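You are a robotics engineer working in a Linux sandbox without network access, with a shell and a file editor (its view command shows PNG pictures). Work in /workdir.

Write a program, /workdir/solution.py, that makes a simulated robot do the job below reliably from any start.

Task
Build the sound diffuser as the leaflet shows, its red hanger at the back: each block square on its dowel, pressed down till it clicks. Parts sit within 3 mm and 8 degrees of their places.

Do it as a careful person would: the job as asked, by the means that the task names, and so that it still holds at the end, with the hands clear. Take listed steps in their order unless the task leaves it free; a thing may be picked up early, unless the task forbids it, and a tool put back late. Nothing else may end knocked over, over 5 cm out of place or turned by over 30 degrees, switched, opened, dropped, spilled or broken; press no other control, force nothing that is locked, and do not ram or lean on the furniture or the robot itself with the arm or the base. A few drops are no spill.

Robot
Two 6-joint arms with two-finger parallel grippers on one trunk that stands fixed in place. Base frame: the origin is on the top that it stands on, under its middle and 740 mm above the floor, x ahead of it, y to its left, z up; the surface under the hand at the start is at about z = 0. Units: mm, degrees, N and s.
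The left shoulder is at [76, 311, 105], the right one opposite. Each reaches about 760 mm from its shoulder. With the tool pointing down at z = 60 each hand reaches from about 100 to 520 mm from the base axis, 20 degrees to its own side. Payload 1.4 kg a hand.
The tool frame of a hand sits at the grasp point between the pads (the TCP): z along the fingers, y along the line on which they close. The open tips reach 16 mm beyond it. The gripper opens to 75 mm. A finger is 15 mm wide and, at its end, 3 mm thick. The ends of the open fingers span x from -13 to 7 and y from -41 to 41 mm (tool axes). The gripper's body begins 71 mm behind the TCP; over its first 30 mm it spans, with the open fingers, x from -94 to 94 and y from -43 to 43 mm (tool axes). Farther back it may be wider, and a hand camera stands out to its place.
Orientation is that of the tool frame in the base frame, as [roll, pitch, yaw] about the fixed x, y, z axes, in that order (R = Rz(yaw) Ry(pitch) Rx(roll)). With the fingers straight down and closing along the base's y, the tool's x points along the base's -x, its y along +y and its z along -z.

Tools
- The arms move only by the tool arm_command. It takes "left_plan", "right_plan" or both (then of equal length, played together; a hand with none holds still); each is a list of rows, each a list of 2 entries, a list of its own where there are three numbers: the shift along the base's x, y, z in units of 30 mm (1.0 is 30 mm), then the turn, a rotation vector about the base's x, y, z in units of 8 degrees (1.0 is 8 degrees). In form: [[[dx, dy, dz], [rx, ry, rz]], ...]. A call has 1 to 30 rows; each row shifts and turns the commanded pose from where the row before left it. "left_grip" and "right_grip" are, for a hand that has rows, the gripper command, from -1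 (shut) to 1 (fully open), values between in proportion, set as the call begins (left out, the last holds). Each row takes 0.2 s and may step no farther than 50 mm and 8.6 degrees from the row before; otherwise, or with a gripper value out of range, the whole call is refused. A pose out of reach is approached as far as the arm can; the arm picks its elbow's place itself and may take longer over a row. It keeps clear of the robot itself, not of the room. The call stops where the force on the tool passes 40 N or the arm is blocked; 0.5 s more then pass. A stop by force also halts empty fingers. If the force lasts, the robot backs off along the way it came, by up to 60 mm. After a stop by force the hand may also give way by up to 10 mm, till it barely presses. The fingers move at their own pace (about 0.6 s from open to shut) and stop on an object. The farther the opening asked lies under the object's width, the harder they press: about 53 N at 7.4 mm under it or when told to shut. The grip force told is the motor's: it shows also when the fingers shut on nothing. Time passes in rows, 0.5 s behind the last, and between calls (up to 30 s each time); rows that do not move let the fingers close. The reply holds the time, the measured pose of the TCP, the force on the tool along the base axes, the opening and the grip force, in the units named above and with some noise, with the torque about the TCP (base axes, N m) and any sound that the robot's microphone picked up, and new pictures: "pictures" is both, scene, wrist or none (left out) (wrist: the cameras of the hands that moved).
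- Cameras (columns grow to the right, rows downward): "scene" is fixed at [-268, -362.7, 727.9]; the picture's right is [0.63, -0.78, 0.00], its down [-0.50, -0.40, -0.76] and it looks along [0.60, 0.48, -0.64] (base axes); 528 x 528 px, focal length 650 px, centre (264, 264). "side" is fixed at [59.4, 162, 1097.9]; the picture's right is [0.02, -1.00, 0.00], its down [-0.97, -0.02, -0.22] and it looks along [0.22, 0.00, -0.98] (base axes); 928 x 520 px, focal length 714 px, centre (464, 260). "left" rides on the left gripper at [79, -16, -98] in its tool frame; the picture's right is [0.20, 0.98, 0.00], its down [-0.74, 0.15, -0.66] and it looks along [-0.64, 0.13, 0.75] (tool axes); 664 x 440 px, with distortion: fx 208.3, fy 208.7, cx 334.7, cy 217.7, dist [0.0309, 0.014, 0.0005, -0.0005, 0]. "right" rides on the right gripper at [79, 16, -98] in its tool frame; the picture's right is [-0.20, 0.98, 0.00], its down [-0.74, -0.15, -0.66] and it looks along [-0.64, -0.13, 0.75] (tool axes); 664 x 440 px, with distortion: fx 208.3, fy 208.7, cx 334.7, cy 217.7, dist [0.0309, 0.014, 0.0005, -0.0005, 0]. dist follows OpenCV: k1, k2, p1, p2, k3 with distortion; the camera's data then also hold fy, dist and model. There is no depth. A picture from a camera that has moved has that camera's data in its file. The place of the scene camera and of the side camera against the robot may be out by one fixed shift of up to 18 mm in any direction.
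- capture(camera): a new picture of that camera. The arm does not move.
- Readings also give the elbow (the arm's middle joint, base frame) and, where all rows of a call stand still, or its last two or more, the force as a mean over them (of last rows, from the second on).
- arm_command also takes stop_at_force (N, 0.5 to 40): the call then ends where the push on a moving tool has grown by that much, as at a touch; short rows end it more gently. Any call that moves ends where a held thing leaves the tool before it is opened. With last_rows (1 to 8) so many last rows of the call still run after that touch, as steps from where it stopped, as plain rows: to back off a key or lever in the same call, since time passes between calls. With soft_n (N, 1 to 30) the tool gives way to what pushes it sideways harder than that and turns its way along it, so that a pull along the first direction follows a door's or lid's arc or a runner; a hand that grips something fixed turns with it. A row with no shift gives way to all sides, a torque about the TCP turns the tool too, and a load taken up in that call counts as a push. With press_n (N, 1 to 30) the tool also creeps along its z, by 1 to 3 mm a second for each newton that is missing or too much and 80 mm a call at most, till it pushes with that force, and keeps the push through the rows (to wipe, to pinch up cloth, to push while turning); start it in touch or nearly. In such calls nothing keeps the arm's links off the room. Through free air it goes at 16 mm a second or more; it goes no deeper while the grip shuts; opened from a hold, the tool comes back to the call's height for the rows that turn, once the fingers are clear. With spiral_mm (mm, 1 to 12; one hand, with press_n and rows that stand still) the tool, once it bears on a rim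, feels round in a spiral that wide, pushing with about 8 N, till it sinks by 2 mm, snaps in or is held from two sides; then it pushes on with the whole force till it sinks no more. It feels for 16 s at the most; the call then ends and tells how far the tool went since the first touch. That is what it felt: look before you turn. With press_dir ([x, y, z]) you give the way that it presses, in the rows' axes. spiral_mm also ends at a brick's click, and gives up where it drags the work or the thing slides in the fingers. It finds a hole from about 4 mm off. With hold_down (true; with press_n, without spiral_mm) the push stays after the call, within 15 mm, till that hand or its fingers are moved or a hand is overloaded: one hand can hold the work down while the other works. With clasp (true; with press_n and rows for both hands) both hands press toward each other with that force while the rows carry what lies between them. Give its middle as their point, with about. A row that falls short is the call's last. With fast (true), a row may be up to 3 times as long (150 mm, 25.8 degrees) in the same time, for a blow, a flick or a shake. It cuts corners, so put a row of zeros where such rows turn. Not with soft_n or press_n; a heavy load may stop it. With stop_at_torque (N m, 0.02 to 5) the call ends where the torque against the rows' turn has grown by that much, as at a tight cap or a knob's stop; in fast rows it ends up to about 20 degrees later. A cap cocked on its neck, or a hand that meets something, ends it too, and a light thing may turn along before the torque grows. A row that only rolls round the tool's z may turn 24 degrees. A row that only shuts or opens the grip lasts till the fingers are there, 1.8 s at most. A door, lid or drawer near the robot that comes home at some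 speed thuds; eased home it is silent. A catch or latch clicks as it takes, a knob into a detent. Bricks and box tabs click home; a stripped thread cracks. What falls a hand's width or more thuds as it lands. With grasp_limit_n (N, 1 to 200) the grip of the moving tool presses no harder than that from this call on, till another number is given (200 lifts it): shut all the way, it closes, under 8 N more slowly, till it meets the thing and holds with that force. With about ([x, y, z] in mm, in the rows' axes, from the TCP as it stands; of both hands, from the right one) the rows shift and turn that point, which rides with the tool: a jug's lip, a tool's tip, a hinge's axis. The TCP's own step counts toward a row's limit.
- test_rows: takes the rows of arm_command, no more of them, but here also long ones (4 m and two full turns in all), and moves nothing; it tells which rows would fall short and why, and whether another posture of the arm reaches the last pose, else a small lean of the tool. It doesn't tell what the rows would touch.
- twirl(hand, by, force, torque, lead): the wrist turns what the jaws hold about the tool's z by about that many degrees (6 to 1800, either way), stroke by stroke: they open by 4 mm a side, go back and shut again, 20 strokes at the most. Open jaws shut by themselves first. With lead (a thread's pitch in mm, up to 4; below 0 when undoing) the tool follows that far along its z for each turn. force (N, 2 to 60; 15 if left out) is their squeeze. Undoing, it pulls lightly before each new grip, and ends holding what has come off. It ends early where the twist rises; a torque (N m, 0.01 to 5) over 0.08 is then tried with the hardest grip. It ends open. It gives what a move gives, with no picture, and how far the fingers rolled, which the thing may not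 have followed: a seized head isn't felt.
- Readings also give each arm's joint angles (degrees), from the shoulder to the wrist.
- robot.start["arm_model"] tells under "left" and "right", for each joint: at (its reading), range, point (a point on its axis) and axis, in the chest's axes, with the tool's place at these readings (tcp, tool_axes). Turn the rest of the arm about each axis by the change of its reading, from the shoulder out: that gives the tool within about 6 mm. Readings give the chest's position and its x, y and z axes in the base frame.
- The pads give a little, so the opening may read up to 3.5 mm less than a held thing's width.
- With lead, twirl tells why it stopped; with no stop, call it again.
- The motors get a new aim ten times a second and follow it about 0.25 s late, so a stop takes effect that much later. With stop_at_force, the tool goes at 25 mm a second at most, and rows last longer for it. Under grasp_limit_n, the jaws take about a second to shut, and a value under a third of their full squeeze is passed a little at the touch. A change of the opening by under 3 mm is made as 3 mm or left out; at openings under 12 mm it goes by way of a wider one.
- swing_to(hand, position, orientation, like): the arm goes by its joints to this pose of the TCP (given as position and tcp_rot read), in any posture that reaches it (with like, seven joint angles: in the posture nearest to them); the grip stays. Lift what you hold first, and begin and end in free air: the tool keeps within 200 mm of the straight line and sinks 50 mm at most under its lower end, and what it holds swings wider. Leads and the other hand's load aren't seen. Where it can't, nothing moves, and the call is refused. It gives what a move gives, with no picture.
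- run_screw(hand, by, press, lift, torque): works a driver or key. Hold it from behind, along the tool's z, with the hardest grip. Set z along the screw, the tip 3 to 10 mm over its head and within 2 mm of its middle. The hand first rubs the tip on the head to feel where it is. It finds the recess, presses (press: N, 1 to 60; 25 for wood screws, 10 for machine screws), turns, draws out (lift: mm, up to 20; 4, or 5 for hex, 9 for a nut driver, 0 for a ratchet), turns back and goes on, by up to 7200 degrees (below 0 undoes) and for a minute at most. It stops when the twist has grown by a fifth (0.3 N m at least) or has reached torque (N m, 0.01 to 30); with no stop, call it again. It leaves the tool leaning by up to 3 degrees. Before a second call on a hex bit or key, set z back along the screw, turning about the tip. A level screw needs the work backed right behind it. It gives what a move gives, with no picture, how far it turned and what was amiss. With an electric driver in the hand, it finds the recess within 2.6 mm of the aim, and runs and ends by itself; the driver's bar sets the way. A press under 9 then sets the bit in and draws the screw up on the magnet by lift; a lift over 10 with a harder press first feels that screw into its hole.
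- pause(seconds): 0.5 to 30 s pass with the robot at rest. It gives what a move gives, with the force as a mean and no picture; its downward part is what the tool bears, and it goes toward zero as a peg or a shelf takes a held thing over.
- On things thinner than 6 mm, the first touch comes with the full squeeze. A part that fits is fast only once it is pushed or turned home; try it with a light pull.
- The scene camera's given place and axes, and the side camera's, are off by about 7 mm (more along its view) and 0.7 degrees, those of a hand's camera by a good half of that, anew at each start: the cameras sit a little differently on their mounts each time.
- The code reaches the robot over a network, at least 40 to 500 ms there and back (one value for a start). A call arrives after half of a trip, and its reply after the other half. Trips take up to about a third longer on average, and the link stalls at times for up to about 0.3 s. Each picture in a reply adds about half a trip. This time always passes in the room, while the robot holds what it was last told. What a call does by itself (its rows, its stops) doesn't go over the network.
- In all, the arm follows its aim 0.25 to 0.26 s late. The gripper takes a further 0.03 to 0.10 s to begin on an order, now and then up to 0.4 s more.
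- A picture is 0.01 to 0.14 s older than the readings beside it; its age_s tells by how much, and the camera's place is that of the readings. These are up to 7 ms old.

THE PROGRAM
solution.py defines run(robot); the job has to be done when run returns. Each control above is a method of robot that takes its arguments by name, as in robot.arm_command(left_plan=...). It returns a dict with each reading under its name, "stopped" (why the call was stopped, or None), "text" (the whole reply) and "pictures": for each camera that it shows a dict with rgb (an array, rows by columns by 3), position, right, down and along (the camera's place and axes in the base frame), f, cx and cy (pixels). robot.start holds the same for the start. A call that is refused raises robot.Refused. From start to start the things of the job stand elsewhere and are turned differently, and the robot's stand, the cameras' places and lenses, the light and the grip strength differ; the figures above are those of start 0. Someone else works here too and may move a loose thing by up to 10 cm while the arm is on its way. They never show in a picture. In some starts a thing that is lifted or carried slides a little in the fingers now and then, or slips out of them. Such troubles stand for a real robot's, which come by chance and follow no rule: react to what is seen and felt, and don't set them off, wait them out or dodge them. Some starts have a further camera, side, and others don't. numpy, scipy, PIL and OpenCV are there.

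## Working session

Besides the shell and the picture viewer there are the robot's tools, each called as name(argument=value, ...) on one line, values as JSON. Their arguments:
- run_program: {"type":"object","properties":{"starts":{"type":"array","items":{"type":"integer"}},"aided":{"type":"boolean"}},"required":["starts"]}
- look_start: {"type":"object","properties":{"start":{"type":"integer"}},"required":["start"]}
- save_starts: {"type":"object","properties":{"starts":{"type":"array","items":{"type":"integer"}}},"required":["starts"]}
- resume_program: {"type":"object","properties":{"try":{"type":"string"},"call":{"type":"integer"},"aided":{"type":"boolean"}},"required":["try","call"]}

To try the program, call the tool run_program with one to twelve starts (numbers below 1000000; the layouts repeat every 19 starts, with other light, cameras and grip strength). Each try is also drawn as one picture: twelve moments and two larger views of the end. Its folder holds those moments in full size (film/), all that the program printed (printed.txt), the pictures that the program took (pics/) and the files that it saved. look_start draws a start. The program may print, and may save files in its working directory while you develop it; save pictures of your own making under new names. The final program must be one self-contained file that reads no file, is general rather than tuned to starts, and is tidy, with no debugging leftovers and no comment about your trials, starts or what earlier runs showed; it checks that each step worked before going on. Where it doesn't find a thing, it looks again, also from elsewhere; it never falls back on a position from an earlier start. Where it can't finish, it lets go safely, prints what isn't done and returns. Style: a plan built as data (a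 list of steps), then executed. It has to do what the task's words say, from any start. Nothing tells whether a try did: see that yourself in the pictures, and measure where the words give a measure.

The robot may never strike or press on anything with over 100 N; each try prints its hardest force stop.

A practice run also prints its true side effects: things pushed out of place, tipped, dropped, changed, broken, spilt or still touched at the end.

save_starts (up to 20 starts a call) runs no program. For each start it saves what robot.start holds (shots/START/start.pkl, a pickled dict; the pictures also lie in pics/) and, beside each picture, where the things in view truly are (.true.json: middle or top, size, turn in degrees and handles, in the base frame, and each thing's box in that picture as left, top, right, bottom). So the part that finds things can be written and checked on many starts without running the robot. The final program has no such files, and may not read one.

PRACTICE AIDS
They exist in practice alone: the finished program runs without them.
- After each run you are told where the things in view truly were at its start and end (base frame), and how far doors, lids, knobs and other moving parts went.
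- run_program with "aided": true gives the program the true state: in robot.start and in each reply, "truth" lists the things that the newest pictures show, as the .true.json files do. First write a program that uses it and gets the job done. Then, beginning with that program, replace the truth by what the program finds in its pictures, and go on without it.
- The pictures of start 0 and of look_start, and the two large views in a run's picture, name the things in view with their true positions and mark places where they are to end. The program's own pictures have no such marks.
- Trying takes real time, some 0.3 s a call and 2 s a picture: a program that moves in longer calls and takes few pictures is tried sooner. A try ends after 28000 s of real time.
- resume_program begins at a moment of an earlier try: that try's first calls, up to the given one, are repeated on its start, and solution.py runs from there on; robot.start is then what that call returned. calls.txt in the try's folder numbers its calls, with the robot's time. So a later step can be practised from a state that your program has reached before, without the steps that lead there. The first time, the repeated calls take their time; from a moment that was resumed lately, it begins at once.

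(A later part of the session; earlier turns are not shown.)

```bash
cd /workdir && cat src/2_pictures.py && cat src/shades.txt | head -c 1500
```

```text
# ------------------------------------------------------------------------------------- pictures

# Each material's shades as Gaussians over log green, log red/green and log green/blue, taken
# against the table top: weight, mean, and the upper triangle of the inverse covariance's root.
SHADES = (
#SHADES
)
MATERIALS = tuple(dict.fromkeys(shade[0] for shade in SHADES))


def tones(rgb):
    r, g, b = cv2.split(np.log(cv2.GaussianBlur(rgb.astype(np.float32), (0, 0), 0.8) + 2))
    return np.dstack([g, r - g, g - b])


def table_tone(tone, before=None):
    """The tone of the lit table top, the least red of the bright and nearly grey things in view."""
    t = tone[:260:3, ::3].reshape(-1, 3)
    t = t[(t[:, 0] > 3.6) & (t[:, 1] > -0.25) & (t[:, 1] < 0.22) & (t[:, 2] > 0.02) & (t[:, 2] < 0.5)]
    if before is not None:
        t = t[(abs(t[:, 1] - before[1]) < 0.07) & (abs(t[:, 0] - before[0]) < 0.7)]
        if len(t) < 1500:
            return before
    t = t[abs(t[:, 1] - np.percentile(t[:, 1], 25)) < 0.04]
    return np.median(t[t[:, 0] >= np.median(t[:, 0])], axis=0)


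def classify(tone):
    """For each material, how likely each pixel shows it."""
    odds = {name: 0 for name in MATERIALS}
    for name, weight, mean, root in SHADES:
        U = np.zeros((3, 3), np.float32)
        U[np.triu_indices(3)] = root
        d = cv2.transform(tone, np.c_[U, -U @ np.float32(mean)])
        odds[name] = odds[name] + weight * U.diagonal().prod() * (1 + cv2.transform(d * d, np.ones((1, 3))) / 8) ** -5.5
    total = sum(odds.values()) + 0.002
    return {name: (value / total).astype(np.float32) for name, value in odds.items()}


def sample(image, pixels):
    """The image's values at any array of pixel positions; 0 outside it."""
    flat = pixels.reshape(-1, 2)
    grid = np.zeros((len(flat) // 1000 + 1, 1000, 2), np.float32)
    grid.reshape(-1, 2)[:len(flat)] = flat
    values = cv2.remap(image, grid, None, cv2.INTER_LINEAR)
    return values.reshape((-1,) + image.shape[2:])[:len(flat)].reshape(pixels.shape[:-1] + image.shape[2:])


class View:
    """A picture from a hand's camera, with the joint readings and opening that go with it."""

    def __init__(self, picture, hand, q, width, white):
        self.hand, self.q, self.width = hand, q, width
        self.focal = np.float32([picture["f"], picture["fy"]])
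        self.centre = np.float32([picture["cx"], picture["cy"]])
        self.lens = [float(k) for k in picture["dist"]]
        self.image = cv2.GaussianBlur(picture["rgb"].astype(np.float32), (0, 0), 0.6)
        tone = tones(picture["rgb"])
        self.white = table_tone(tone, white)
        self.shows = classify(tone - self.white)
        self.pose = self.clear = None
        self.blurs = {}

    def place(self, tool, mount):
        """Sets the camera's pose and masks out the gripper."""
        self.pose = tool @ mount
        mask = np.zeros(self.image.shape[:2], np.uint8)
        body = np.array([[x, y, z] for x in (12, -90) for y in (-50, 50) for z in (-66, -135)], float)
        for part in (*finger_points(self.width), body):
            fill(mask, self.pixels(apply(inv(mount), part)))
        mask[[0, -1]] = mask[:, [0, -1]] = 1
        self.clear = 1 - cv2.dilate(mask, np.ones((7, 7), np.uint8)).astype(np.float32)

    def pixels(self, points):
        """Where points given in the camera's frame show."""
        k1, k2, p1, p2, k3 = self.lens
        depth = np.maximum(points[..., 2], 1)
        x, y = points[..., 0] / depth, points[..., 1] / depth
        r = np.minimum(x * x + y * y, 6)
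        bent = np.stack([x * k + 2 * p1 * x * y + p2 * (r + 2 * x * x),
                         y * k + p1 * (r + 2 * y * y) + 2 * p2 * x * y], -1)
        return np.clip(bent * self.focal + self.centre, -3000, 3000)

    def project(self, points):
        return self.pixels((points - self.pose[:3, 3]) @ self.pose[:3, :3])

    def sees(self, points):
        return sample(self.clear, self.project(points)) > 0.99

    def blurred(self, material, sigma):
        key = material, 2 ** round(np.log2(max(sigma, 1)))
        if key not in self.blurs:
            self.blurs[key] = cv2.GaussianBlur(self.shows[material], (0, 0), key[1])
        return self.blurs[key]


def fill(mask, pixels):
    cv2.fillConvexPoly(mask, cv2.convexHull(np.round(pixels).astype(np.int32)), 1)


# Edges are rows of: a point, the normals of the two faces that meet there, material, kind.
SOLID, BRIGHT = 0, 1  # the edge of a box; the border of a lit patch within the same material


def edge_rows(points, first, second, material, kind=SOLID):
    rows = np.zeros((len(points), 11))
    rows[:, :3], rows[:, 3:6], rows[:, 6:9], rows[:, 9:] = points, first, second, (MATERIALS.index(material), kind)
    return rows


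def box_edges(half, material, spacing):
    rows = []
    for along, s, t in itertools.product(range(3), (-1, 1), (-1, 1)):
        d, first, second = np.roll(np.eye(3), -along, axis=0) * [[1], [s], [t]]
        count = max(2, round(2 * half[along] / spacing))
        steps = ((np.arange(count) + 0.5) / count * 2 - 1)[:, None]
        rows.append(edge_rows((first + second + d * steps) * half, first, second, material))
    return np.vstack(rows)


def moved_edges(T, edges):
    R = T[:3, :3]
    return np.hstack([apply(T, edges[:, :3]), edges[:, 3:6] @ R.T, edges[:, 6:9] @ R.T, edges[:, 9:]])


def block_half(colour):
    return np.array([WIDTH, WIDTH, HEIGHT[colour]]) / 2


@lru_cache(None)
def block_edges(colour, spacing=5.0):
    return box_edges(block_half(colour), colour, spacing)


@lru_cache(None)
def panel_edges():
    board = np.r_[PANEL_HALF, (RIM_TOP - UNDERSIDE) / 2]
    inner = box_edges(board - (RIM_WIDTH, RIM_WIDTH, 0), "wood", 6.0)
    inner = inner[inner[:, 2] > board[2] - 0.1]
    inner[:, 3:9] *= (-1, -1, 1, -1, -1, 1)
    inner[:, 10] = BRIGHT
    rows = [moved_edges(rigid(Z * (RIM_TOP - board[2])), np.vstack([box_edges(board, "wood", 6.0), inner]))]
    hanger = moved_edges(rigid(HANGER.mean(0)), box_edges((HANGER[1] - HANGER[0]) / 2, "red", 12.0))
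    rows.append(hanger[hanger[:, 1] > HANGER[0, 1] + 1])
    ring = spin(2, np.arange(0, 360, 36)) @ X
    for slot in SLOTS:
        rows.append(edge_rows(slot_place(slot) + ring * DOWEL_RADIUS + Z * DOWEL_TOP, ring, Z, "wood", BRIGHT))
    return np.vstack(rows)


def hidden(points, eye, boxes):
    """Which points lie behind one of the boxes."""
    result = np.zeros(len(points), bool)
    for pose, half in boxes:
        start = (points - pose[:3, 3]) @ pose[:3, :3]
        ray = (eye - points) @ pose[:3, :3] + 1e-9
        a, b = (half - 0.3 - start) / ray, (0.3 - half - start) / ray
        enter, leave = np.minimum(a, b).max(1), np.maximum(a, b).min(1)
        result |= (enter < leave) & (leave > 0) & (enter < 1)
    return result


def visible_edges(view, edges, boxes):
    """The edge points that the view shows, and which of them lie on an outline."""
    sight = view.pose[:3, 3] - edges[:, :3]
    sight /= norm(sight)[:, None]
    first, second = (sight * edges[:, 3:6]).sum(1), (sight * edges[:, 6:9]).sum(1)
    keep = (np.maximum(first, second) > 0) & view.sees(edges[:, :3])
    outline = (first * second < 0) & (edges[:, 10] == SOLID)
    keep &= outline | (np.minimum(first, second) > 0.15)
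    keep[keep] = ~hidden(edges[keep, :3], view.pose[:3, 3], boxes)
    return edges[keep], outline[keep]


def match_edges(view, edges, outline, reach):
    """Searches across each edge point; gives the pixel offset, its gradient in space, and the match's worth."""
    points, out = edges[:, :3], edges[:, 3:6] + edges[:, 6:9]
    here = view.project(points)
    slope = np.stack([view.project(points + axis * 0.1) - here for axis in (X, Y, Z)], -1) * 10
    along = (slope @ np.cross(edges[:, 3:6], edges[:, 6:9])[..., None])[..., 0]
    along /= norm(along)[:, None] + 1e-9
    across = along[:, ::-1] * (1, -1)
    gradient = (across[:, None] @ slope)[:, 0]
    bright = edges[:, 10] == BRIGHT
    sign = np.sign((gradient * np.where(bright[:, None], edges[:, 3:6] + edges[:, 6:9] - Z, out)).sum(1))[:, None]
    across, gradient = across * sign, gradient * sign
    steps = np.arange(-reach - 2.5, reach + 2.6, 0.5)
    line = here[:, None] + across[:, None] * steps[:, None]
    colour = sum(sample(view.image, line + along[:, None] * k) for k in (-1.2, 0, 1.2)) / 3
    own = np.zeros(line.shape[:2], np.float32)
    for index in np.unique(edges[:, 9]).astype(int):
        rows = edges[:, 9] == index
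        own[rows] = sample(view.shows[MATERIALS[index]], line[rows])
    change = colour[:, 5:-3] - colour[:, 3:-5]
    level = colour[:, 4:-4] + 8
    light = change.mean(-1)
    hue = norm(change - level * (light / level.mean(-1))[..., None])
    strength = np.where(bright[:, None], np.maximum(-light, 0), np.hypot(light, 2 * hue))
    inside, outside = own[:, :-8], own[:, 8:]
    either = np.where(edges[:, 9, None] == MATERIALS.index("cream"), 0.5, 0.05)  # its shaded sides look like wood
    fitting = np.where(outline[:, None], inside * (1.15 - outside), inside * outside + either * (inside + outside))
    contrast = strength / level.mean(-1)
    worth = (fitting * contrast ** 2 / (contrast ** 2 + 0.06 ** 2))[:, 1:-1]
    before, peak, after = strength[:, :-2], strength[:, 1:-1], strength[:, 2:]
    worth = worth * (peak >= before) * (peak > after)
    offset = steps[5:-5] + 0.25 * (before - after) / np.minimum(before - 2 * peak + after, -1e-6)
    best = np.arange(len(edges)), np.argmax(worth * np.exp(-(steps[5:-5] / reach) ** 2), 1)
    worth = np.minimum(worth[best], 1)
    return np.where(worth > 0, offset[best], 0), gradient, worth


def outline_contrast(view, edges, motions, depth):
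    """For each motion of an outline, how well it parts its material from the rest."""
    total = np.zeros(len(motions))
    to_camera = (inv(view.pose) @ motions).astype(np.float32)
    scale = view.focal[0] / np.median(norm(edges[:, :3] - view.pose[:3, 3]))
    for index in np.unique(edges[:, 9]).astype(int):
        rows = edges[edges[:, 9] == index].astype(np.float32)
        out = (rows[:, 3:6] + rows[:, 6:9]) * depth
        inner, outer = (view.pixels(apply(to_camera, rows[:, :3] + s * out)) for s in (-1, 1))
        shows = view.blurred(MATERIALS[index], 0.5 * depth * scale)
        total += ((sample(shows, inner) - sample(shows, outer) - 0.2) * sample(view.clear, inner)
                  * sample(view.clear, outer)).sum(1)
    return total


def seek(outlines, centre, covariance, rng, tries=300):
    """The twist about centre that lays outlines (pairs of view and edges) best on their pictures."""
    root = np.linalg.cholesky(covariance + 1e-6 * np.eye(6))
    points = np.vstack([edges[:, :3] for _, edges in outlines])
    spread = np.sqrt(np.trace(covariance[:3, :3]) / 3) + np.radians(
        np.sqrt(np.trace(covariance[3:, 3:]) / 3)) * np.median(norm(points - centre))
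    mean, shape = np.zeros(6), np.eye(6)
    for _ in range(int(np.clip(4 + 2.2 * np.log2(spread), 4, 14))):
        draws = mean + rng.normal(size=(tries, 6)) @ np.linalg.cholesky(shape).T
        draws[0] = mean
        motions = about(draws @ root.T, centre)
        depth = np.clip(spread * 0.8, 2, 10)
        score = sum(outline_contrast(view, edges[::1 + len(edges) // 250], motions, depth) for view, edges in outlines)
        best = draws[np.argsort(0.15 * norm(draws) ** 2 - score)[:tries // 12]]
        mean, shape = best.mean(0), 0.35 * shape + 0.65 * np.cov(best.T)
        spread *= 0.75
    return root @ mean


def finger_tips(views):
    """Pixels of the two open fingertips: what stays dark through all these views."""
    grey = np.percentile([view.image[140:260, 220:460].mean(-1) for view in views], 80, axis=0)
    tips = []
    for u, v in views[0].pixels(apply(inv(MOUNT[views[0].hand]), FINGER_TIPS)) - (220, 140):
        left, top = max(int(u) - 18, 0), max(int(v) - 18, 0)
        patch = cv2.resize(grey[top:int(v) + 26, left:int(u) + 18], None, fx=4, fy=4)
        dark = patch < (np.percentile(patch, 4) + np.median(patch[:50])) / 2
        count, labels, stats, _ = cv2.connectedComponentsWithStats(dark.astype(np.uint8))
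        if count < 2:
            return None
        rows, columns = np.nonzero(labels == 1 + stats[1:, cv2.CC_STAT_AREA].argmax())
        tips.append((np.array([columns[rows < rows.min() + 6].mean(), rows.min()]) - 1.5) / 4 + (left + 220, top + 140))
    return np.array(tips)


    ("table", 1.48, (-0.1, 0.0, 0.01), (5.3, 16.6, 13.8, 60.7, -2.4, 40.7)),
    ("table", 0.02, (-0.54, 0.03, 0.06), (6.1, 2.9, 10.3, 47.4, -4.7, 30.7)),
    ("paper", 0.50, (0.22, 0.11, -0.03), (4.0, 13.1, 1.3, 58.6, -8.0, 36.2)),
    ("cream", 0.44, (0.19, 0.16, 0.13), (4.9, 22.8, 8.1, 50.7, -19.2, 21.7)),
    ("cream", 0.06, (-0.69, 0.29, 0.35), (4.8, 2.6, 5.2, 34.0, -13.8, 8.0)),
    ("wood", 1.35, (-0.14, 0.32, 0.33), (4.9, 11.5, 6.2, 44.9, -17.6, 18.9)),
    ("wood", 0.15, (-0.87, 0.39, 0.61), (4.0, -2.2, 5.5, 16.8, -6.4, 5.1)),
    ("brown", 0.38, (-1.35, 0.47, 0.31), (3.6, 4.8, 5.0, 23.4, -11.9, 6.6)),
    ("brown", 0.22, (-2.01, 0.61, 0.43), (3.4, 8.2, -2.0, 11.6, 0.5, 7.2)),
    ("orange", 0.36, (-0.56, 0.7, 0.78), (4.0, 11.1, 1.3, 25.1, -3.6, 4.7)),
    ("orange", 0.14, (-1.27, 0.8, 1.17), (3.8, 11.6, -1.3, 15.4, -0.7, 5.7)),
    ("blue", 0.39, (-0.69, -0.36, -0.42), (2.9, -5.1, 11.5, 18.6, -12.1, 27.0)),
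    ("blue", 0.11, (-1.44, -0.14, -0.24), (2.9, 0.7, 2.2, 11.8, -12.2, 7.7)),
    ("red", 0.10, (-1.15, 1.29, 0.1), (5.0, 3.3, 4.5, 9.6, -11.6, 15.5)),
    ("dark", 0.70, (-1.34, 0.16, 0.03), (3.3, 12.4, 5.5, 24.8, -6.2, 11.5)),
```

```bash
cd /workdir && cat src/3_world.py
```

```text
# ------------------------------------------------------------------------------- what is where

FINGER_TIPS = np.array([[7.0, 38.8, 16.0], [7.0, -38.8, 16.0]])
WORK_AREA = np.array([[110.0, -470.0], [560.0, 790.0]])
ARM_DOUBT = [1.5, 1.5, 1.5, 2.5, 2.5, 3.0] + [3.0] * 3 + [0.4] * 3  # joint offsets, camera mount
PLAY = [0.15, 0.12, 0.15, 0.2, 0.2, 0.2]  # what changes in the joints from one pose to the next


class Thing:
    """The panel or a block. A block's z runs from its hole to its top."""

    def __init__(self, colour, index):
        self.colour, self.span = colour, slice(index, index + 6)
        self.pose = None  # in the base frame; in the tool's frame while a hand holds it
        self.hand = self.slot = None
        self.sure = 0.0  # the evidence that the hole is at -z
        self.misses = 0


def lever(point, axes, centre):
    """Turns a twist about point, given in axes, into a twist about centre in the base frame."""
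    M = np.kron(np.eye(2), axes)
    M[:3, 3:] = np.radians(np.cross(axes.T, centre - point)).T
    return M


class World:
    """A Kalman filter over the arms' errors and the poses of the panel and the blocks."""

    def __init__(self):
        self.panel = Thing("wood", 36)
        colours = [colour for row in LEAFLET for colour in row]
        self.blocks = [Thing(colour, 42 + 6 * i) for i, colour in enumerate(colours)]
        self.arm = {hand: 18 * i for i, hand in enumerate(HANDS)}
        self.errors = {hand: np.zeros(18) for hand in HANDS}
        self.cov = np.diag(np.square((ARM_DOUBT + PLAY) * 2 + [1.0] * 114))
        self.rng = np.random.default_rng(0)

    def offset(self, hand):
        return self.errors[hand][:6] + self.errors[hand][12:]

    def tool(self, hand, q):
        return fk(hand, q + self.offset(hand))

    def mount(self, hand):
        return about(self.errors[hand][6:12], MOUNT[hand][:3, 3]) @ MOUNT[hand]

    def place_view(self, view):
        view.place(self.tool(view.hand, view.q), self.mount(view.hand))

    def loose(self):
        return [b for b in self.blocks if b.pose is not None and b.slot is None and b.hand is None]

    def missing(self):
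        return [b for b in self.blocks if b.pose is None and b.slot is None]

    def seated(self):
        return {b.slot: b for b in self.blocks if b.slot is not None}

    def seat(self, slot):
        """A block's pose on the panel, in the panel's frame."""
        return rigid(slot_place(slot) + Z * (FLOOR + HEIGHT[LEAFLET[slot[0]][slot[1]]] / 2))

    def located(self, thing, view):
        return self.tool(view.hand, view.q) @ thing.pose if thing.hand else thing.pose

    def block_pose(self, block, view):
        """Where a block is while the view is taken; None if that isn't known."""
        if block.slot is not None:
            return None if self.panel.pose is None else self.panel.pose @ self.seat(block.slot)
        return self.located(block, view) if block.hand in (None, view.hand) else None

    def panel_boxes(self, pose):
        return [(pose @ rigid(Z * (FLOOR + UNDERSIDE) / 2), np.r_[PANEL_HALF, (FLOOR - UNDERSIDE) / 2])] + [
            (pose @ self.seat(slot), block_half(b.colour)) for slot, b in self.seated().items()]

    def boxes(self, view):
        """All that may hide something from the view."""
        boxes = [] if self.panel.pose is None else self.panel_boxes(self.panel.pose)
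        blocks = self.loose() + [b for b in self.blocks if b.hand == view.hand]
        return boxes + [(self.located(b, view), block_half(b.colour)) for b in blocks]

    def shape(self, thing):
        if thing is not self.panel:
            return block_edges(thing.colour)
        return np.vstack([panel_edges()] + [moved_edges(self.seat(slot), block_edges(b.colour, 8.0))
                                            for slot, b in self.seated().items()])

    def shown(self, view, thing):
        edges = moved_edges(self.located(thing, view), self.shape(thing))
        return visible_edges(view, edges, self.boxes(view))

    def reset(self, thing, pose, doubt):
        """Gives a thing a new pose that owes nothing to earlier pictures."""
        thing.pose, thing.misses = pose, 0
        self.restart(thing.span, doubt)

    def restart(self, span, doubt):
        self.cov[span], self.cov[:, span] = 0, 0
        self.cov[span, span] = np.diag(np.square(doubt))

    def loosen(self, thing, doubt):
        self.cov[thing.span, thing.span] += np.diag(np.square(doubt))

    def forget_play(self, hand):
        self.errors[hand][12:] = 0
        self.restart(slice(self.arm[hand] + 12, self.arm[hand] + 18), PLAY)

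    def shift(self, step):
        for hand, start in self.arm.items():
            self.errors[hand] += step[start:start + 18]
        for thing in [self.panel] + self.blocks:
            if thing.pose is not None:
                thing.pose = about(step[thing.span], thing.pose[:3, 3]) @ thing.pose

    def sensitivity(self, view, thing, centre):
        """How the thing (None: the room) twists about centre, against the camera, with each unknown."""
        S, start = np.zeros((6, len(self.cov))), self.arm[view.hand]
        axes = self.tool(view.hand, view.q)[:3, :3]
        S[:, start + 6:start + 12] = -lever(view.pose[:3, 3], axes, centre)
        if thing is not None:
            S[:, thing.span] = lever(self.located(thing, view)[:3, 3], axes if thing.hand else np.eye(3), centre)
        if thing is None or not thing.hand:
            joints = joint_twists(view.hand, view.q + self.offset(view.hand), centre)
            S[:, start:start + 6] = S[:, start + 12:start + 18] = -joints
        return S

    def constrain(self, H, residual, sigma):
        gain = self.cov @ H.T @ np.linalg.inv(H @ self.cov @ H.T + np.diag(np.square(sigma)))
        self.shift(gain @ residual)
        self.cov = self.cov - gain @ H @ self.cov

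    def learn_mount(self, views):
        """Ties the camera's place on the hand to where it sees the fingertips."""
        view, seen = views[0], finger_tips(views)

        def tips(error):
            mount = about(error, MOUNT[view.hand][:3, 3]) @ MOUNT[view.hand]
            return view.pixels(apply(inv(mount), FINGER_TIPS)).ravel()

        error, start = self.errors[view.hand][6:12], self.arm[view.hand] + 6
        if seen is None or abs(norm(seen[0] - seen[1]) / norm(np.subtract(*tips(error).reshape(2, 2))) - 1) > 0.12:
            return
        H = np.zeros((4, len(self.cov)))
        H[:, start:start + 6] = np.transpose([tips(error + e) - tips(error) for e in np.eye(6)])
        self.constrain(H, seen.ravel() - tips(error), [0.8] * 4)

    def coarse_step(self, view, things, whose):
        """A wide search for the twist of things, ascribed to one of them or (None) to the camera."""
        self.place_view(view)
        edges = [e[outline] for e, outline in (self.shown(view, thing) for thing in things)]
        if sum(map(len, edges)) < 12:
            return np.zeros(len(self.cov))
        edges = np.vstack(edges)
        centre = np.median(edges[:, :3], axis=0)
        S = self.sensitivity(view, whose, centre)
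        spread = S @ self.cov @ S.T + 1e-3 * np.eye(6)
        step = self.cov @ S.T @ np.linalg.solve(spread, seek([(view, edges)], centre, 2 * spread, self.rng))
        self.shift(step)
        return step

    def absorb(self, view, things, sought=()):
        """Fits things to the view and takes in what it tells; the sought ones may be farther off."""
        self.forget_play(view.hand)
        step = np.zeros(len(self.cov))
        steady = [t for t in things if t not in sought and not t.hand]
        if steady:
            step += self.coarse_step(view, steady, None)
        for thing in sought:
            step += self.coarse_step(view, [thing], thing)
        for reach in (4.0, 3.0, 2.0, 2.0):
            self.place_view(view)
            A, b = np.zeros_like(self.cov), np.zeros(len(step))
            for thing in things:
                edges, outline = self.shown(view, thing)
                if len(edges) < 6:
                    continue
                offset, gradient, worth = match_edges(view, edges, outline, reach)
                centre = edges[:, :3].mean(0)
                J = np.hstack([gradient, np.radians(np.cross(edges[:, :3] - centre, gradient))])
                weight = worth / (1 + (offset * 3 / reach) ** 2) / np.maximum(1, 0.8 * norm(gradient)) ** 2
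                S = self.sensitivity(view, thing, centre)
                A += S.T @ (J.T * weight) @ J @ S
                b += S.T @ (J.T * weight) @ offset
            posterior = np.linalg.solve(np.eye(len(step)) + self.cov @ A, self.cov)
            better = posterior @ (b + A @ step)
            self.shift(better - step)
            step = better
        self.cov = (posterior + posterior.T) / 2
        self.place_view(view)

    def agreement(self, view, thing):
        """How many points of the thing's outline the view should show, and the share that it does."""
        edges, outline = self.shown(view, thing)
        if outline.sum() < 6:
            return 0, 0.0
        offset, _, worth = match_edges(view, edges[outline], outline[outline], 2.0)
        return int(outline.sum()), float(np.mean((abs(offset) < 1.3) & (worth > 0.08)))

    def panel_guesses(self, views, count=4):
        """Poses at which the views show a board of the panel's size with a red hanger."""
        cell = 4.0
        xs, ys = (np.arange(low - 150, high + 150, cell) for low, high in WORK_AREA.T)
        grid = np.stack([*np.meshgrid(xs, ys), np.full((len(ys), len(xs)), FLOOR)], -1)
        pixels = [view.project(grid) for view in views]
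        seen = [sample(view.clear, p) * np.exp(-(norm(grid - view.pose[:3, 3]) / 330) ** 4) for view, p in zip(views, pixels)]
        top = {m: (sum(sample(v.shows[m], p) * s for v, p, s in zip(views, pixels, seen))
                   / (sum(seen) + 0.02)).astype(np.float32) for m in MATERIALS}
        solid = top["wood"] + bool(self.seated()) * sum(top[colour] for colour in HEIGHT)
        offsets = np.stack(np.meshgrid(*[np.arange(-44, 45) * cell] * 2), -1)
        scores = []
        yaws = np.arange(0, 360, 6)
        for yaw in yaws:
            local = offsets @ spin(2, yaw)[:2, :2]
            edge = (abs(local) - PANEL_HALF).max(-1)
            hanger = (abs(local - HANGER.mean(0)[:2]) < (34, 22)).all(-1)
            parts = ((solid - top["table"], edge < -4), (top["table"] - solid, (edge > 6) & (edge < 24)),
                     (2 * top["red"], hanger))
            scores.append(sum(cv2.filter2D(image, -1, (part / part.sum()).astype(np.float32)) for image, part in parts))
        scores, guesses = np.array(scores), []
        for _ in range(count):
            k, j, i = np.unravel_index(scores.argmax(), scores.shape)
            guesses.append(rigid((xs[i], ys[j], 0), spin(2, yaws[k])))
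            scores[abs(wrap(yaws - yaws[k])) < 30, max(j - 10, 0):j + 11, max(i - 10, 0):i + 11] = -9
        return guesses

    def trial(self, view, thing):
        """Tries to fit the thing to the view; gives its agreement and the state that would result."""
        before = self.state()
        self.absorb(view, [thing], [thing])
        result = self.agreement(view, thing), self.state()
        self.restore(before)
        return result

    def state(self):
        things = [self.panel] + self.blocks
        return self.cov.copy(), {hand: e.copy() for hand, e in self.errors.items()}, [t.pose for t in things]

    def restore(self, state):
        self.cov, self.errors = state[0].copy(), {hand: e.copy() for hand, e in state[1].items()}
        for thing, pose in zip([self.panel] + self.blocks, state[2]):
            thing.pose = pose

    def lock_on(self, views, tries=3):
        """The best fit of the panel among the views nearest to it, as its worth and its state."""
        def size(view):
            self.place_view(view)
            edges, outline = self.shown(view, self.panel)
            return (1 / norm(edges[outline, :3] - view.pose[:3, 3])).sum()

        results = [self.trial(view, self.panel) for view in sorted(views, key=size, reverse=True)[:tries]]
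        return max(((share * min(count / 80, 1), state) for (count, share), state in results), key=lambda r: r[0])

    def find_panel(self, views):
        for view in views:
            self.place_view(view)
        results = []
        for guess in self.panel_guesses(views):
            self.reset(self.panel, guess, [12, 12, 0.1, 0.03, 0.03, 4])
            worth, state = self.lock_on(views, 2)
            before = self.state()
            self.restore(state)
            results.append((worth * min(1, 0.4 + self.hanger_seen(views)), state))
            self.restore(before)
            if results[-1][0] > 0.75:
                break
        worth, state = max(results, key=lambda r: r[0])
        if worth < 0.55:
            self.panel.pose = None
            return False
        self.restore(state)
        return True

    def hanger_seen(self, views):
        """The share of red where the hanger should show; 1 if it is nowhere in sight."""
        points = apply(self.panel.pose, HANGER.mean(0) + np.array([[x, y, 2] for x in (-13, 13) for y in (0, 7)]))
        shares = []
        for view in views:
            self.place_view(view)
            if (view.sees(points) & ~hidden(points, view.pose[:3, 3], self.boxes(view))).all():
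                shares.append(sample(view.shows["red"], view.project(points)).mean())
        return max(shares, default=1.0)

    def calibrate(self, views):
        """Learns an arm's errors from its views of the panel, the nearest first."""
        worth, state = self.lock_on(views)
        if worth < 0.5:
            return False
        self.restore(state)
        for view in sorted(views, key=lambda v: norm(v.pose[:2, 3] - self.panel.pose[:2, 3])):
            (count, share), state = self.trial(view, self.panel)
            if count > 40 and share > 0.6:
                self.restore(state)
        return True
```

```bash
cd /workdir && cat src/4_blocks.py src/5_arm.py
```

```text
# ------------------------------------------------------------------------------ finding the blocks

TRAY_TOP = 6.0


class Search:
    """Rates poses of a block by how well its outline fits what no known block accounts for."""

    def __init__(self, world, views, colour):
        self.views, self.colour, self.maps = views, colour, []
        for view in views:
            world.place_view(view)
            known = np.zeros(view.clear.shape, np.uint8)
            for block in world.blocks:
                pose = world.block_pose(block, view)
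                if block.colour == colour and pose is not None:
                    corners = apply(inv(view.pose) @ pose, CORNERS * (block_half(colour) + 2))
                    if corners[:, 2].min() > 10:
                        fill(known, view.pixels(corners))
            own = view.shows[colour]
            ground = view.shows["table"] + view.shows["paper"] + view.shows["wood"] * (0.3 if colour == "cream" else 1)
            self.maps.append(np.dstack([own * (1 - known), own, ground, view.clear]))

    def weight(self, view, points):
        return np.exp(-(norm(points - view.pose[:3, 3]) / 430) ** 4)

    def rate(self, poses, depth):
        edges = block_edges(self.colour, 4 * depth + 2).astype(np.float32)
        first, second = edges[:, 3:6], edges[:, 6:9]
        total, seen = np.zeros(len(poses)), np.zeros(len(poses))
        for view, maps in zip(self.views, self.maps):
            weight = self.weight(view, poses[:, :3, 3])
            eye = apply(inv(poses), view.pose[None, :3, 3])[:, 0]
            outline = (eye @ first.T > (edges[:, :3] * first).sum(1)) != (eye @ second.T > (edges[:, :3] * second).sum(1))
            outline &= (weight > 0.05)[:, None]
            if not outline.any():
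                continue
            to_camera = (inv(view.pose) @ poses).astype(np.float32)
            maps = cv2.GaussianBlur(maps, (0, 0), depth * 0.3)
            inner, outer = (sample(maps, view.pixels(apply(to_camera, edges[:, :3] + s * depth * (first + second))[outline]))
                            for s in (-1, 1))
            clear, rows = inner[:, 3] * outer[:, 3], np.nonzero(outline)[0]
            weight = weight * 2 / len(edges)
            total += weight * np.bincount(rows, clear * (inner[:, 0] * (1 - outer[:, 1]) - inner[:, 2]), len(poses))
            seen += weight * np.bincount(rows, clear, len(poses))
        return total / (seen + 0.15) - 0.15 * (self.colour == "cream") * (abs(poses[:, 2, 2]) < 0.7)

    def guesses(self):
        """Standing and lying poses wherever the views agree on the colour."""
        grid = np.stack(np.meshgrid(*(np.arange(low, high, 6.0) for low, high in WORK_AREA.T), [0.0]), -1)[:, :, 0]
        poses = [np.zeros((0, 4, 4))]
        for height, turns in ((HEIGHT[self.colour], spin(2, np.arange(0, 90, 15))),
                              (WIDTH, spin(2, np.arange(0, 180, 12)) @ spin(1, 90))):
            points = grid + Z * (height + TRAY_TOP) / 2
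            shown = sum(sample(maps, view.project(points)) * (self.weight(view, points) * view.sees(points))[..., None]
                        for view, maps in zip(self.views, self.maps))
            share = cv2.blur(shown[..., 0] / (shown[..., 0] + shown[..., 2] + 0.1), (3, 3))
            poses.append(rigid(points[share > 0.55][:, None], turns).reshape(-1, 4, 4))
        poses = np.concatenate(poses)
        return poses[np.argsort(-self.rate(poses, 5.0))] if len(poses) else poses

    def refine(self, pose, doubt, rng):
        centre, mean, shape = pose[:3, 3], np.zeros(6), np.diag(np.square(doubt))
        for depth in (5.0, 4.0, 3.5, 3.0, 3.0):
            draws = rng.multivariate_normal(mean, shape, 120)
            best = draws[np.argsort(-self.rate(about(draws, centre) @ pose, depth))[:15]]
            mean, shape = best.mean(0), 0.3 * shape + 0.7 * np.cov(best.T)
        return about(mean, centre) @ pose


def overlap(pose, colour, others):
    """Which of the other blocks' poses reach well into this block."""
    inside = np.array([[0, 0, z] for z in np.linspace(-1, 1, 5)]) * (block_half(colour)[2] - 15)
    return box_distance(apply(others, inside), pose, block_half(colour)).min(1) < 9


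def support(views, pose, colour):
    """The height of what a block rests on, the table or a tray, and the doubt of it."""
    around = apply(pose, CORNERS * (block_half(colour) + 4)) * (1, 1, 0)
    table, wood = (sum(sample(v.shows[m], v.project(around)) * v.sees(around) * (norm(around - v.pose[:3, 3]) < 450)
                       for v in views) for m in ("table", "wood"))
    if (table > 2 * wood).all():
        return 0.0, 0.4
    if (wood > 2 * table).all():
        return TRAY_TOP, 0.7
    return TRAY_TOP / 2, 3.0


def detect_blocks(world, views, least=0.3):
    """Gives rough poses to missing blocks that the views show; returns those blocks."""
    found = []
    for colour in HEIGHT:
        missing = [b for b in world.missing() if b.colour == colour]
        guesses = Search(world, views, colour).guesses() if missing else ()
        for block in missing:
            if not len(guesses):
                break
            search = Search(world, views, colour)
            best = guesses[:600][search.rate(guesses[:600], 5.0).argmax()]
            pose = search.refine(best, [4, 4, 2, 0.01, 0.01, 8], world.rng)
            block.score = search.rate(pose[None], 3.5)[0]
            if block.score < least:
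                break
            level, doubt = support(views, pose, colour)
            pose[2, 3] = (HEIGHT[colour] if pose[2, 2] > 0.9 else WIDTH) / 2 + level
            world.reset(block, pose, [5, 5, doubt, doubt, doubt, 6])
            block.sure = 0.0
            found.append(block)
            guesses = guesses[~overlap(pose, colour, guesses)]
    return found
# ---------------------------------------------------------------------------------- moving an arm

BAND = np.array([0.3, 0.9, 0.75, 0.55, 0.72, 0.55])  # how far friction lets each joint trail its aim
STILL = [[0, 0, 0], [0, 0, 0]]


class Trouble(Exception):
    """A step didn't work."""


def straight(A, B, count=12):
    """Poses on the straight way from A to B."""
    return about(np.linspace(0, 1, count + 1)[:, None] * gap(A, B), A[:3, 3]) @ A


def raised(T, height):
    return rigid(Z * height) @ T


def densify(stops, step=1.5):
    """Joint angles at small steps through the given ones."""
    return np.vstack([stops[:1]] + [np.linspace(a, b, 2 + int(abs(b - a).max() / step))[1:]
                                    for a, b in zip(stops, stops[1:])])


class Arm:
    """One arm. It takes and tells true poses, and keeps count of the aim that its rows have set."""

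    def __init__(self, robot, world, hand):
        self.robot, self.world, self.hand = robot, world, hand
        self.note(robot.start)
        self.aim, self.counted = self.q.copy(), np.ones(6, bool)
        self.white = None

    def note(self, reply):
        angles = Rotation.from_euler("xyz", reply[self.hand + "_tcp_rot"], degrees=True)
        self.q = ik(self.hand, rigid(reply[self.hand + "_position"], angles.as_matrix()))
        self.width = reply[self.hand + "_gripper_width"]
        self.reply = reply

    @property
    def joints(self):
        return self.q + self.world.offset(self.hand)

    @property
    def pose(self):
        return self.world.tool(self.hand, self.q)

    def command(self, aims=(), rest=2, width=None, **options):
        """Sends rows through these aims; False if the call was stopped."""
        poses = fk(self.hand, np.vstack([self.aim, *aims]))
        steps = gap(poses[:-1], poses[1:]) if len(aims) else ()
        rows = [[(s[:3] / 30).tolist(), (s[3:] / 8).tolist()] for s in steps] + [STILL] * rest
        if width is not None:
            options[self.hand + "_grip"] = float(np.clip(2 * width / OPEN - 1, -1, 1))
        for start in range(0, len(rows), 30):
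            self.note(self.robot.arm_command(**{self.hand + "_plan": rows[start:start + 30]}, **options))
            if self.reply["stopped"]:
                self.aim, self.counted = self.q.copy(), np.zeros(6, bool)
                return False
        if len(aims):
            self.aim = aims[-1].copy()
        return True

    def follow(self, stops, speed=36.0, rest=2, **options):
        """Goes through true joint angles, at speed mm a row, each aim leading by its joint's friction."""
        path = densify(np.vstack([self.q, np.array(stops) - self.world.offset(self.hand)]))
        if slack(path[-1]) < 0.5:
            raise Trouble("a pose is out of reach")
        poses = fk(self.hand, path)
        steps = gap(poses[:-1], poses[1:])
        length = np.r_[0, np.cumsum(np.maximum(norm(steps[:, :3]) / speed, norm(steps[:, 3:]) / 6.0))]
        t = np.linspace(0, 1, int(1.2 * length[-1]) + 2)[1:]
        marks = (t - 0.2 * np.sin(2 * np.pi * t) / (2 * np.pi)) * length[-1]
        at, lead, run, aims = self.q, self.aim - self.q, np.zeros(6), []
        for q in np.transpose([np.interp(marks, length, joint) for joint in path.T]):
            step = np.where(abs(q - at) > 0.08, q - at, 0)
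            run = np.where(run * step < 0, step, run + step)
            renew = (step != 0) & ((lead * np.sign(step) < BAND / 3) | (abs(run) > 1.5))
            at, lead = at + step, np.where(renew, np.sign(step) * BAND, lead)
            aims.append(np.clip(at + lead, LIMITS[:, 0] + 0.3, LIMITS[:, 1] - 0.3))
        if not self.command(aims, rest, **options):
            return False
        recount = ~self.counted & (abs(run) > 3)
        self.aim[recount] = (self.q + lead)[recount]
        self.counted |= recount
        return True

    def glide(self, goal, speed=20.0, **options):
        """Goes straight to a true pose."""
        return self.follow(ik(self.hand, straight(self.pose, goal))[1:], speed, **options)

    def grip(self, width):
        self.command(width=width, rest=4)

    def look(self):
        picture = self.robot.capture(camera=self.hand)["pictures"][self.hand]
        view = View(picture, self.hand, self.q, self.width, self.white)
        self.white = view.white
        self.world.place_view(view)
        return view
```

```bash
cd /workdir && cat solution.py devrun.py sv.py dv.py devlog.py build.py
```

```text
import sys
sys.path.insert(0,'/workdir')
from devrun import *
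def tr(a,name,near):
    T=[t for t in a.reply.get('truth',[]) if name in t['name']]
    if not T:return None
    t=min(T,key=lambda t:norm(np.array(t['centre'])-near));return t['centre'],t['yaw'],t['tilt']
def run(robot):
    robot=Log(robot);w=World();a=Arm(robot,w,'left');h='left'
    quick_survey(robot,w,a)
    print('panel',w.panel.pose[:3,3],heading(w.panel.pose))
    turn_by=wrap(-90-heading(w.panel.pose))
    if abs(turn_by)>20:
        P=w.panel.pose
        C=[rigid(R=spin(2,180*k+90))@tool_pose(Z*18,0,12)@rigid((-3,0,-16)) for k in range(2)]
        def path(G):
            P=w.panel.pose;return np.array([about(np.r_[0,0,3,0,0,turn_by*t],P[:3,3])@P@G for t in np.linspace(0,1,20)])
        G=max(C,key=lambda G:slack(ik(h,path(G))).min());print('slack',slack(ik(h,path(G))).min())
        a.follow([ik(h,raised(P@G,130)),ik(h,raised(P@G,45))],rest=3,width=68)
        v=a.look();w.absorb(v,[w.panel]+w.loose());print(w.agreement(v,w.panel))
        settle(a,raised(w.panel.pose@G,20),n=2);a.glide(w.panel.pose@G,10);settle(a,w.panel.pose@G,n=3);say(a,'down');a.grip(0);say(a,'shut');a.look()
        a.follow(ik(h,path(G)),15);say(a,'turned');print(tr(a,'panel',0));a.look()
        w.panel.pose=rigid((a.pose@inv(G))[:3,3]*(1,1,0),spin(2,heading(a.pose@inv(G))));w.loosen(w.panel,[4,4,0,0,0,4])
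        a.glide(raised(a.pose,-3));a.grip(66);a.glide(raised(a.pose,90));print(tr(a,'panel',0))
        v=a.look();w.absorb(v,[w.panel]+w.loose(),[w.panel]);print(w.agreement(v,w.panel),apply(w.panel.pose,Y*14),heading(w.panel.pose))
    creams=sorted([b for b in w.loose() if b.colour=='cream' and b.pose[1,3]>250 and b.pose[2,2]>.9],key=lambda b:b.pose[1,3])
    for b,slot,mode in zip(creams,[(0,1),(1,2)],['spiral','own']):
        def pick_pose():
            C=[b.pose@rigid(R=spin(2,90*k))@grasp(20,5) for k in range(4)]
            return max(C,key=lambda T:T[0,2])
        a.follow([a.joints,ik(h,raised(pick_pose(),110)),ik(h,raised(pick_pose(),45))],rest=3,width=62)
        v=a.look();w.absorb(v,[w.panel]+w.loose());print('agree',w.agreement(v,b),b.pose[:3,3])
        assert w.agreement(v,b)[1]>.6
        settle(a,raised(pick_pose(),30),n=1);a.glide(pick_pose(),12);settle(a,pick_pose(),n=4);say(a,'down')
        a.grip(0);say(a,'shut')
        P=inv(a.pose)@b.pose;print('in hand',P[:3,3]);P[1,3]=0
        b.hand=h;w.reset(b,P,[4,.5,4,.7,6,.7])
        a.glide(raised(a.pose,70));say(a,'lifted')
        def seat_pose():
            S=w.panel.pose@w.seat(slot)
            return max([S@rigid(R=spin(2,90*k))@inv(b.pose) for k in range(4)],key=lambda T:T[0,2])
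        a.follow([ik(h,raised(seat_pose(),70)),ik(h,raised(seat_pose(),42))],rest=3)
        v=a.look();w.absorb(v,[w.panel,b]+w.loose(),[b]);print('agree',w.agreement(v,b),w.agreement(v,w.panel),'in hand',b.pose[:3,3],gap(P,b.pose))
        assert w.agreement(v,b)[1]>.5
        foot=apply(b.pose,-Z*15)
        settle(a,raised(seat_pose(),20),foot,2)
        v=a.look();w.absorb(v,[w.panel,b]+w.loose());print('in hand',gap(P,b.pose));settle(a,raised(seat_pose(),16),foot)
        def off(tag):
            say(a,tag);p=(a.pose@b.pose)[:3,3];print('    off seat',gap(seat_pose()@rigid(foot),a.pose@rigid(foot)),'truth',tr(a,'cream',p),tr(a,'panel',0))
        off('above');print('slot at',apply(w.panel.pose,slot_place(slot)),'panel',apply(w.panel.pose,Y*14))
        for z in (10,6):
            a.follow([ik(h,raised(seat_pose(),z))],8,rest=3);off(f'z{z}')
        a.look()
        if mode=='spiral':
            a.command(rest=3,press_n=25,press_dir=[0,0,-1],spiral_mm=5);off('spiral')
        else:
            for i in range(7):
                ok=a.command([ik(h,raised(fk(h,a.aim),-5))],rest=3);off(f'own{i}')
                if not ok:break
            a.command([a.q],rest=2)
        a.command(rest=3);off('rest');a.look()
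        a.grip(56);off('open')
        goal=raised(a.pose,45);a.glide(goal);off('up');print('  up err',gap(goal,a.pose));a.look()
        b.hand=None;b.slot=slot;b.pose=None
    a.glide(raised(a.pose,40))
import sys
sys.path.insert(0,'/workdir')
from core import *
from devlog import Log
import sv
np.set_printoptions(precision=1,suppress=True,linewidth=200)
def truth_of(robot,name,near=None):
    T=[t for t in robot.capture(camera='left').get('truth',[]) if name in t['name']]
    return sorted(T,key=lambda t:0 if near is None else norm(np.array(t['centre'])-near))[:1]
def say(a,tag):
    r=a.reply;h=a.hand
    print(tag,'pose',a.pose[:3,3],'F',r[h+'_wrist_force'],'w',a.width,r[h+'_grasp_force'],'stop',(r['stopped'] or '')[28:110],{k:v for k,v in r.items() if not k.startswith(('left','right','chest')) and k not in('text','pictures','truth','stopped','clock') and not k.startswith('stopped')})
def quick_survey(robot,w,a):
    a.glide(tool_pose(a.pose[:3,3]+(0,0,45),0,8));V=[]
    for t,y in sv.SURVEY[a.hand]:
        a.follow([ik(a.hand,sv.viewpoint(a.hand,t,y))],rest=3);V.append(a.look())
    w.learn_mount(V);assert w.find_panel(V);w.calibrate(V)
    detect_blocks(w,V,.45)
    for v in sorted(V,key=lambda v:norm(v.pose[:2,3]-w.panel.pose[:2,3])):w.absorb(v,[w.panel]+w.loose())
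    return V
def settle(a,goal,point=np.zeros(3),n=5):
    for i in range(n):
        e=gap(a.pose@rigid(point),goal@rigid(point));print('   settle',e,'dq',np.round(ik(a.hand,goal)-a.joints,2)*10)
        if norm(e[:3])<.7 and norm(e[3:])<.6:break
        a.follow([ik(a.hand,goal)],rest=3)
PAD=np.array([1.,0,10])
def grasp(tilt,z): return tool_pose(Z*z,0,tilt)@rigid(-PAD)
from base import *
def viewpoint(hand,target,yaw):
    """Highest-scoring tool pose from which the camera sees target ahead of the fingers."""
    tilt,roll,z=np.meshgrid(np.arange(-20,41,4.),np.arange(-24,25,6.),np.arange(150,221,10.))
    T=tool(np.zeros(3),yaw,tilt.ravel(),roll.ravel());R=T[:,:3,:3]
    d=R@[-.34,0,.94];c=R@[79,0,-98.];cz=z.ravel()+c[:,2]
    T[:,:3,3]=np.r_[target,0]+d*(cz/d[:,2])[:,None]-c
    q=ik(hand,T);cost=abs(tilt.ravel())+abs(roll.ravel())*.7-.25*z.ravel()+1e3*(slack(q)<4)+1e3*(q[:,2]<-62)
    i=cost.argmin();return T[i] if cost[i]<500 else None
SURVEY={'left':[((350,570),40),((280,470),0),((400,450),0),((380,440),-60),((370,380),70),((290,260),10),((300,170),-60),((300,110),-10)],
 'right':[((370,-320),-30),((290,-200),0),((400,-160),0),((380,-180),-65),((380,-100),70),((290,-50),0),((300,60),60),((290,100),15)]}
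if __name__=='__main__':
  np.set_printoptions(precision=0,suppress=True)
  for h in HANDS:
    for t,y in SURVEY[h]:
        T=viewpoint(h,t,y);print(h,t,y,None if T is None else (T[:3,3],T[:3,2]*100,ik(h,T)))
  for r in (0,90,45):print(ik('left',rigid((380,160,430),spin(0,r)@spin(1,80))))
import subprocess;subprocess.run(['python3','/workdir/build.py'])
from core import *
from devlog import load
from mont import mont
import glob,time,sys,pickle
np.set_printoptions(precision=1,suppress=True,linewidth=200)
def read_pose(r,h): return rigid(r[h+'_position'],Rotation.from_euler('xyz',r[h+'_tcp_rot'],degrees=True).as_matrix())
def views_of(L,n=16):
    V=[];white={}
    for _,k,r in L[1:]:
        for h,p in r.get('pictures',{}).items():
            if h in HANDS and len(V)<n:
                v=View(p,h,ik(h,read_pose(r,h)),r[h+'_gripper_width'],white.get(h));white[h]=v.white;v.rgb=p['rgb'];V.append(v)
    return V
def overlay(w,v,things=None,s=1,gain=1.4):
    im=cv2.resize(np.clip(v.image[:,:,::-1]*gain*(.7+.3*v.clear[...,None]),0,255).astype('u1'),None,fx=s,fy=s)
    for t in things or [w.panel]+w.loose()+[b for b in w.blocks if b.hand==v.hand]:
        if t.pose is None:continue
        e,o=w.shown(v,t)
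        for u,k in zip(v.project(e[:,:3]),o):cv2.circle(im,tuple(np.round((u+.5)*s-.5).astype(int)),int(s>1),(255,255,0) if k else (255,0,255),-1)
    return im
PAL=dict(table=(90,140,90),paper=(255,255,255),cream=(150,240,250),wood=(70,140,190),brown=(30,40,100),orange=(0,110,255),blue=(230,120,30),red=(200,0,255),dark=(60,60,60))
def classes(v): return sum(v.shows[m][...,None]*np.array(PAL.get(m,(0,0,0))) for m in MATERIALS).astype('u1')
import pickle,numpy as np,os,time
class Log:
    """Wraps the robot and records each call with its reply."""
    def __init__(s,robot):
        s.r=robot;s.start=robot.start;s.Refused=robot.Refused;s.f=open('log.pkl','wb');s.n=0
        s.dump('start',{},robot.start)
    def dump(s,n,k,r):
        import cv2
        r=dict(r)
        if r.get('pictures'):
            r['pictures']={c:{**p,'rgb':cv2.imencode('.jpg',p['rgb'],[cv2.IMWRITE_JPEG_QUALITY,97,cv2.IMWRITE_JPEG_SAMPLING_FACTOR,cv2.IMWRITE_JPEG_SAMPLING_FACTOR_444])[1]} for c,p in r['pictures'].items()}
        pickle.dump((n,k,r),s.f);s.f.flush()
    def note(s,**k): pickle.dump(('note',k,{}),s.f);s.f.flush()
    def __getattr__(s,n):
        f=getattr(s.r,n)
        def g(**k):
            r=f(**k);s.n+=1;s.dump(n,k,r);return r
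        return g
def load(path):
    import cv2
    out=[]
    with open(path,'rb') as f:
        while True:
            try:n,k,r=pickle.load(f)
            except Exception:break
            for p in (r.get('pictures') or {}).values(): p['rgb']=cv2.imdecode(p['rgb'],1)
            out.append((n,k,r))
    return out
import glob
s=''.join(open(f).read() for f in sorted(glob.glob('/workdir/src/[0-9]*.py'))).replace('#SHADES\n',open('/workdir/src/shades.txt').read())
open('/workdir/core.py','w').write(s.rstrip()+'\n')
```

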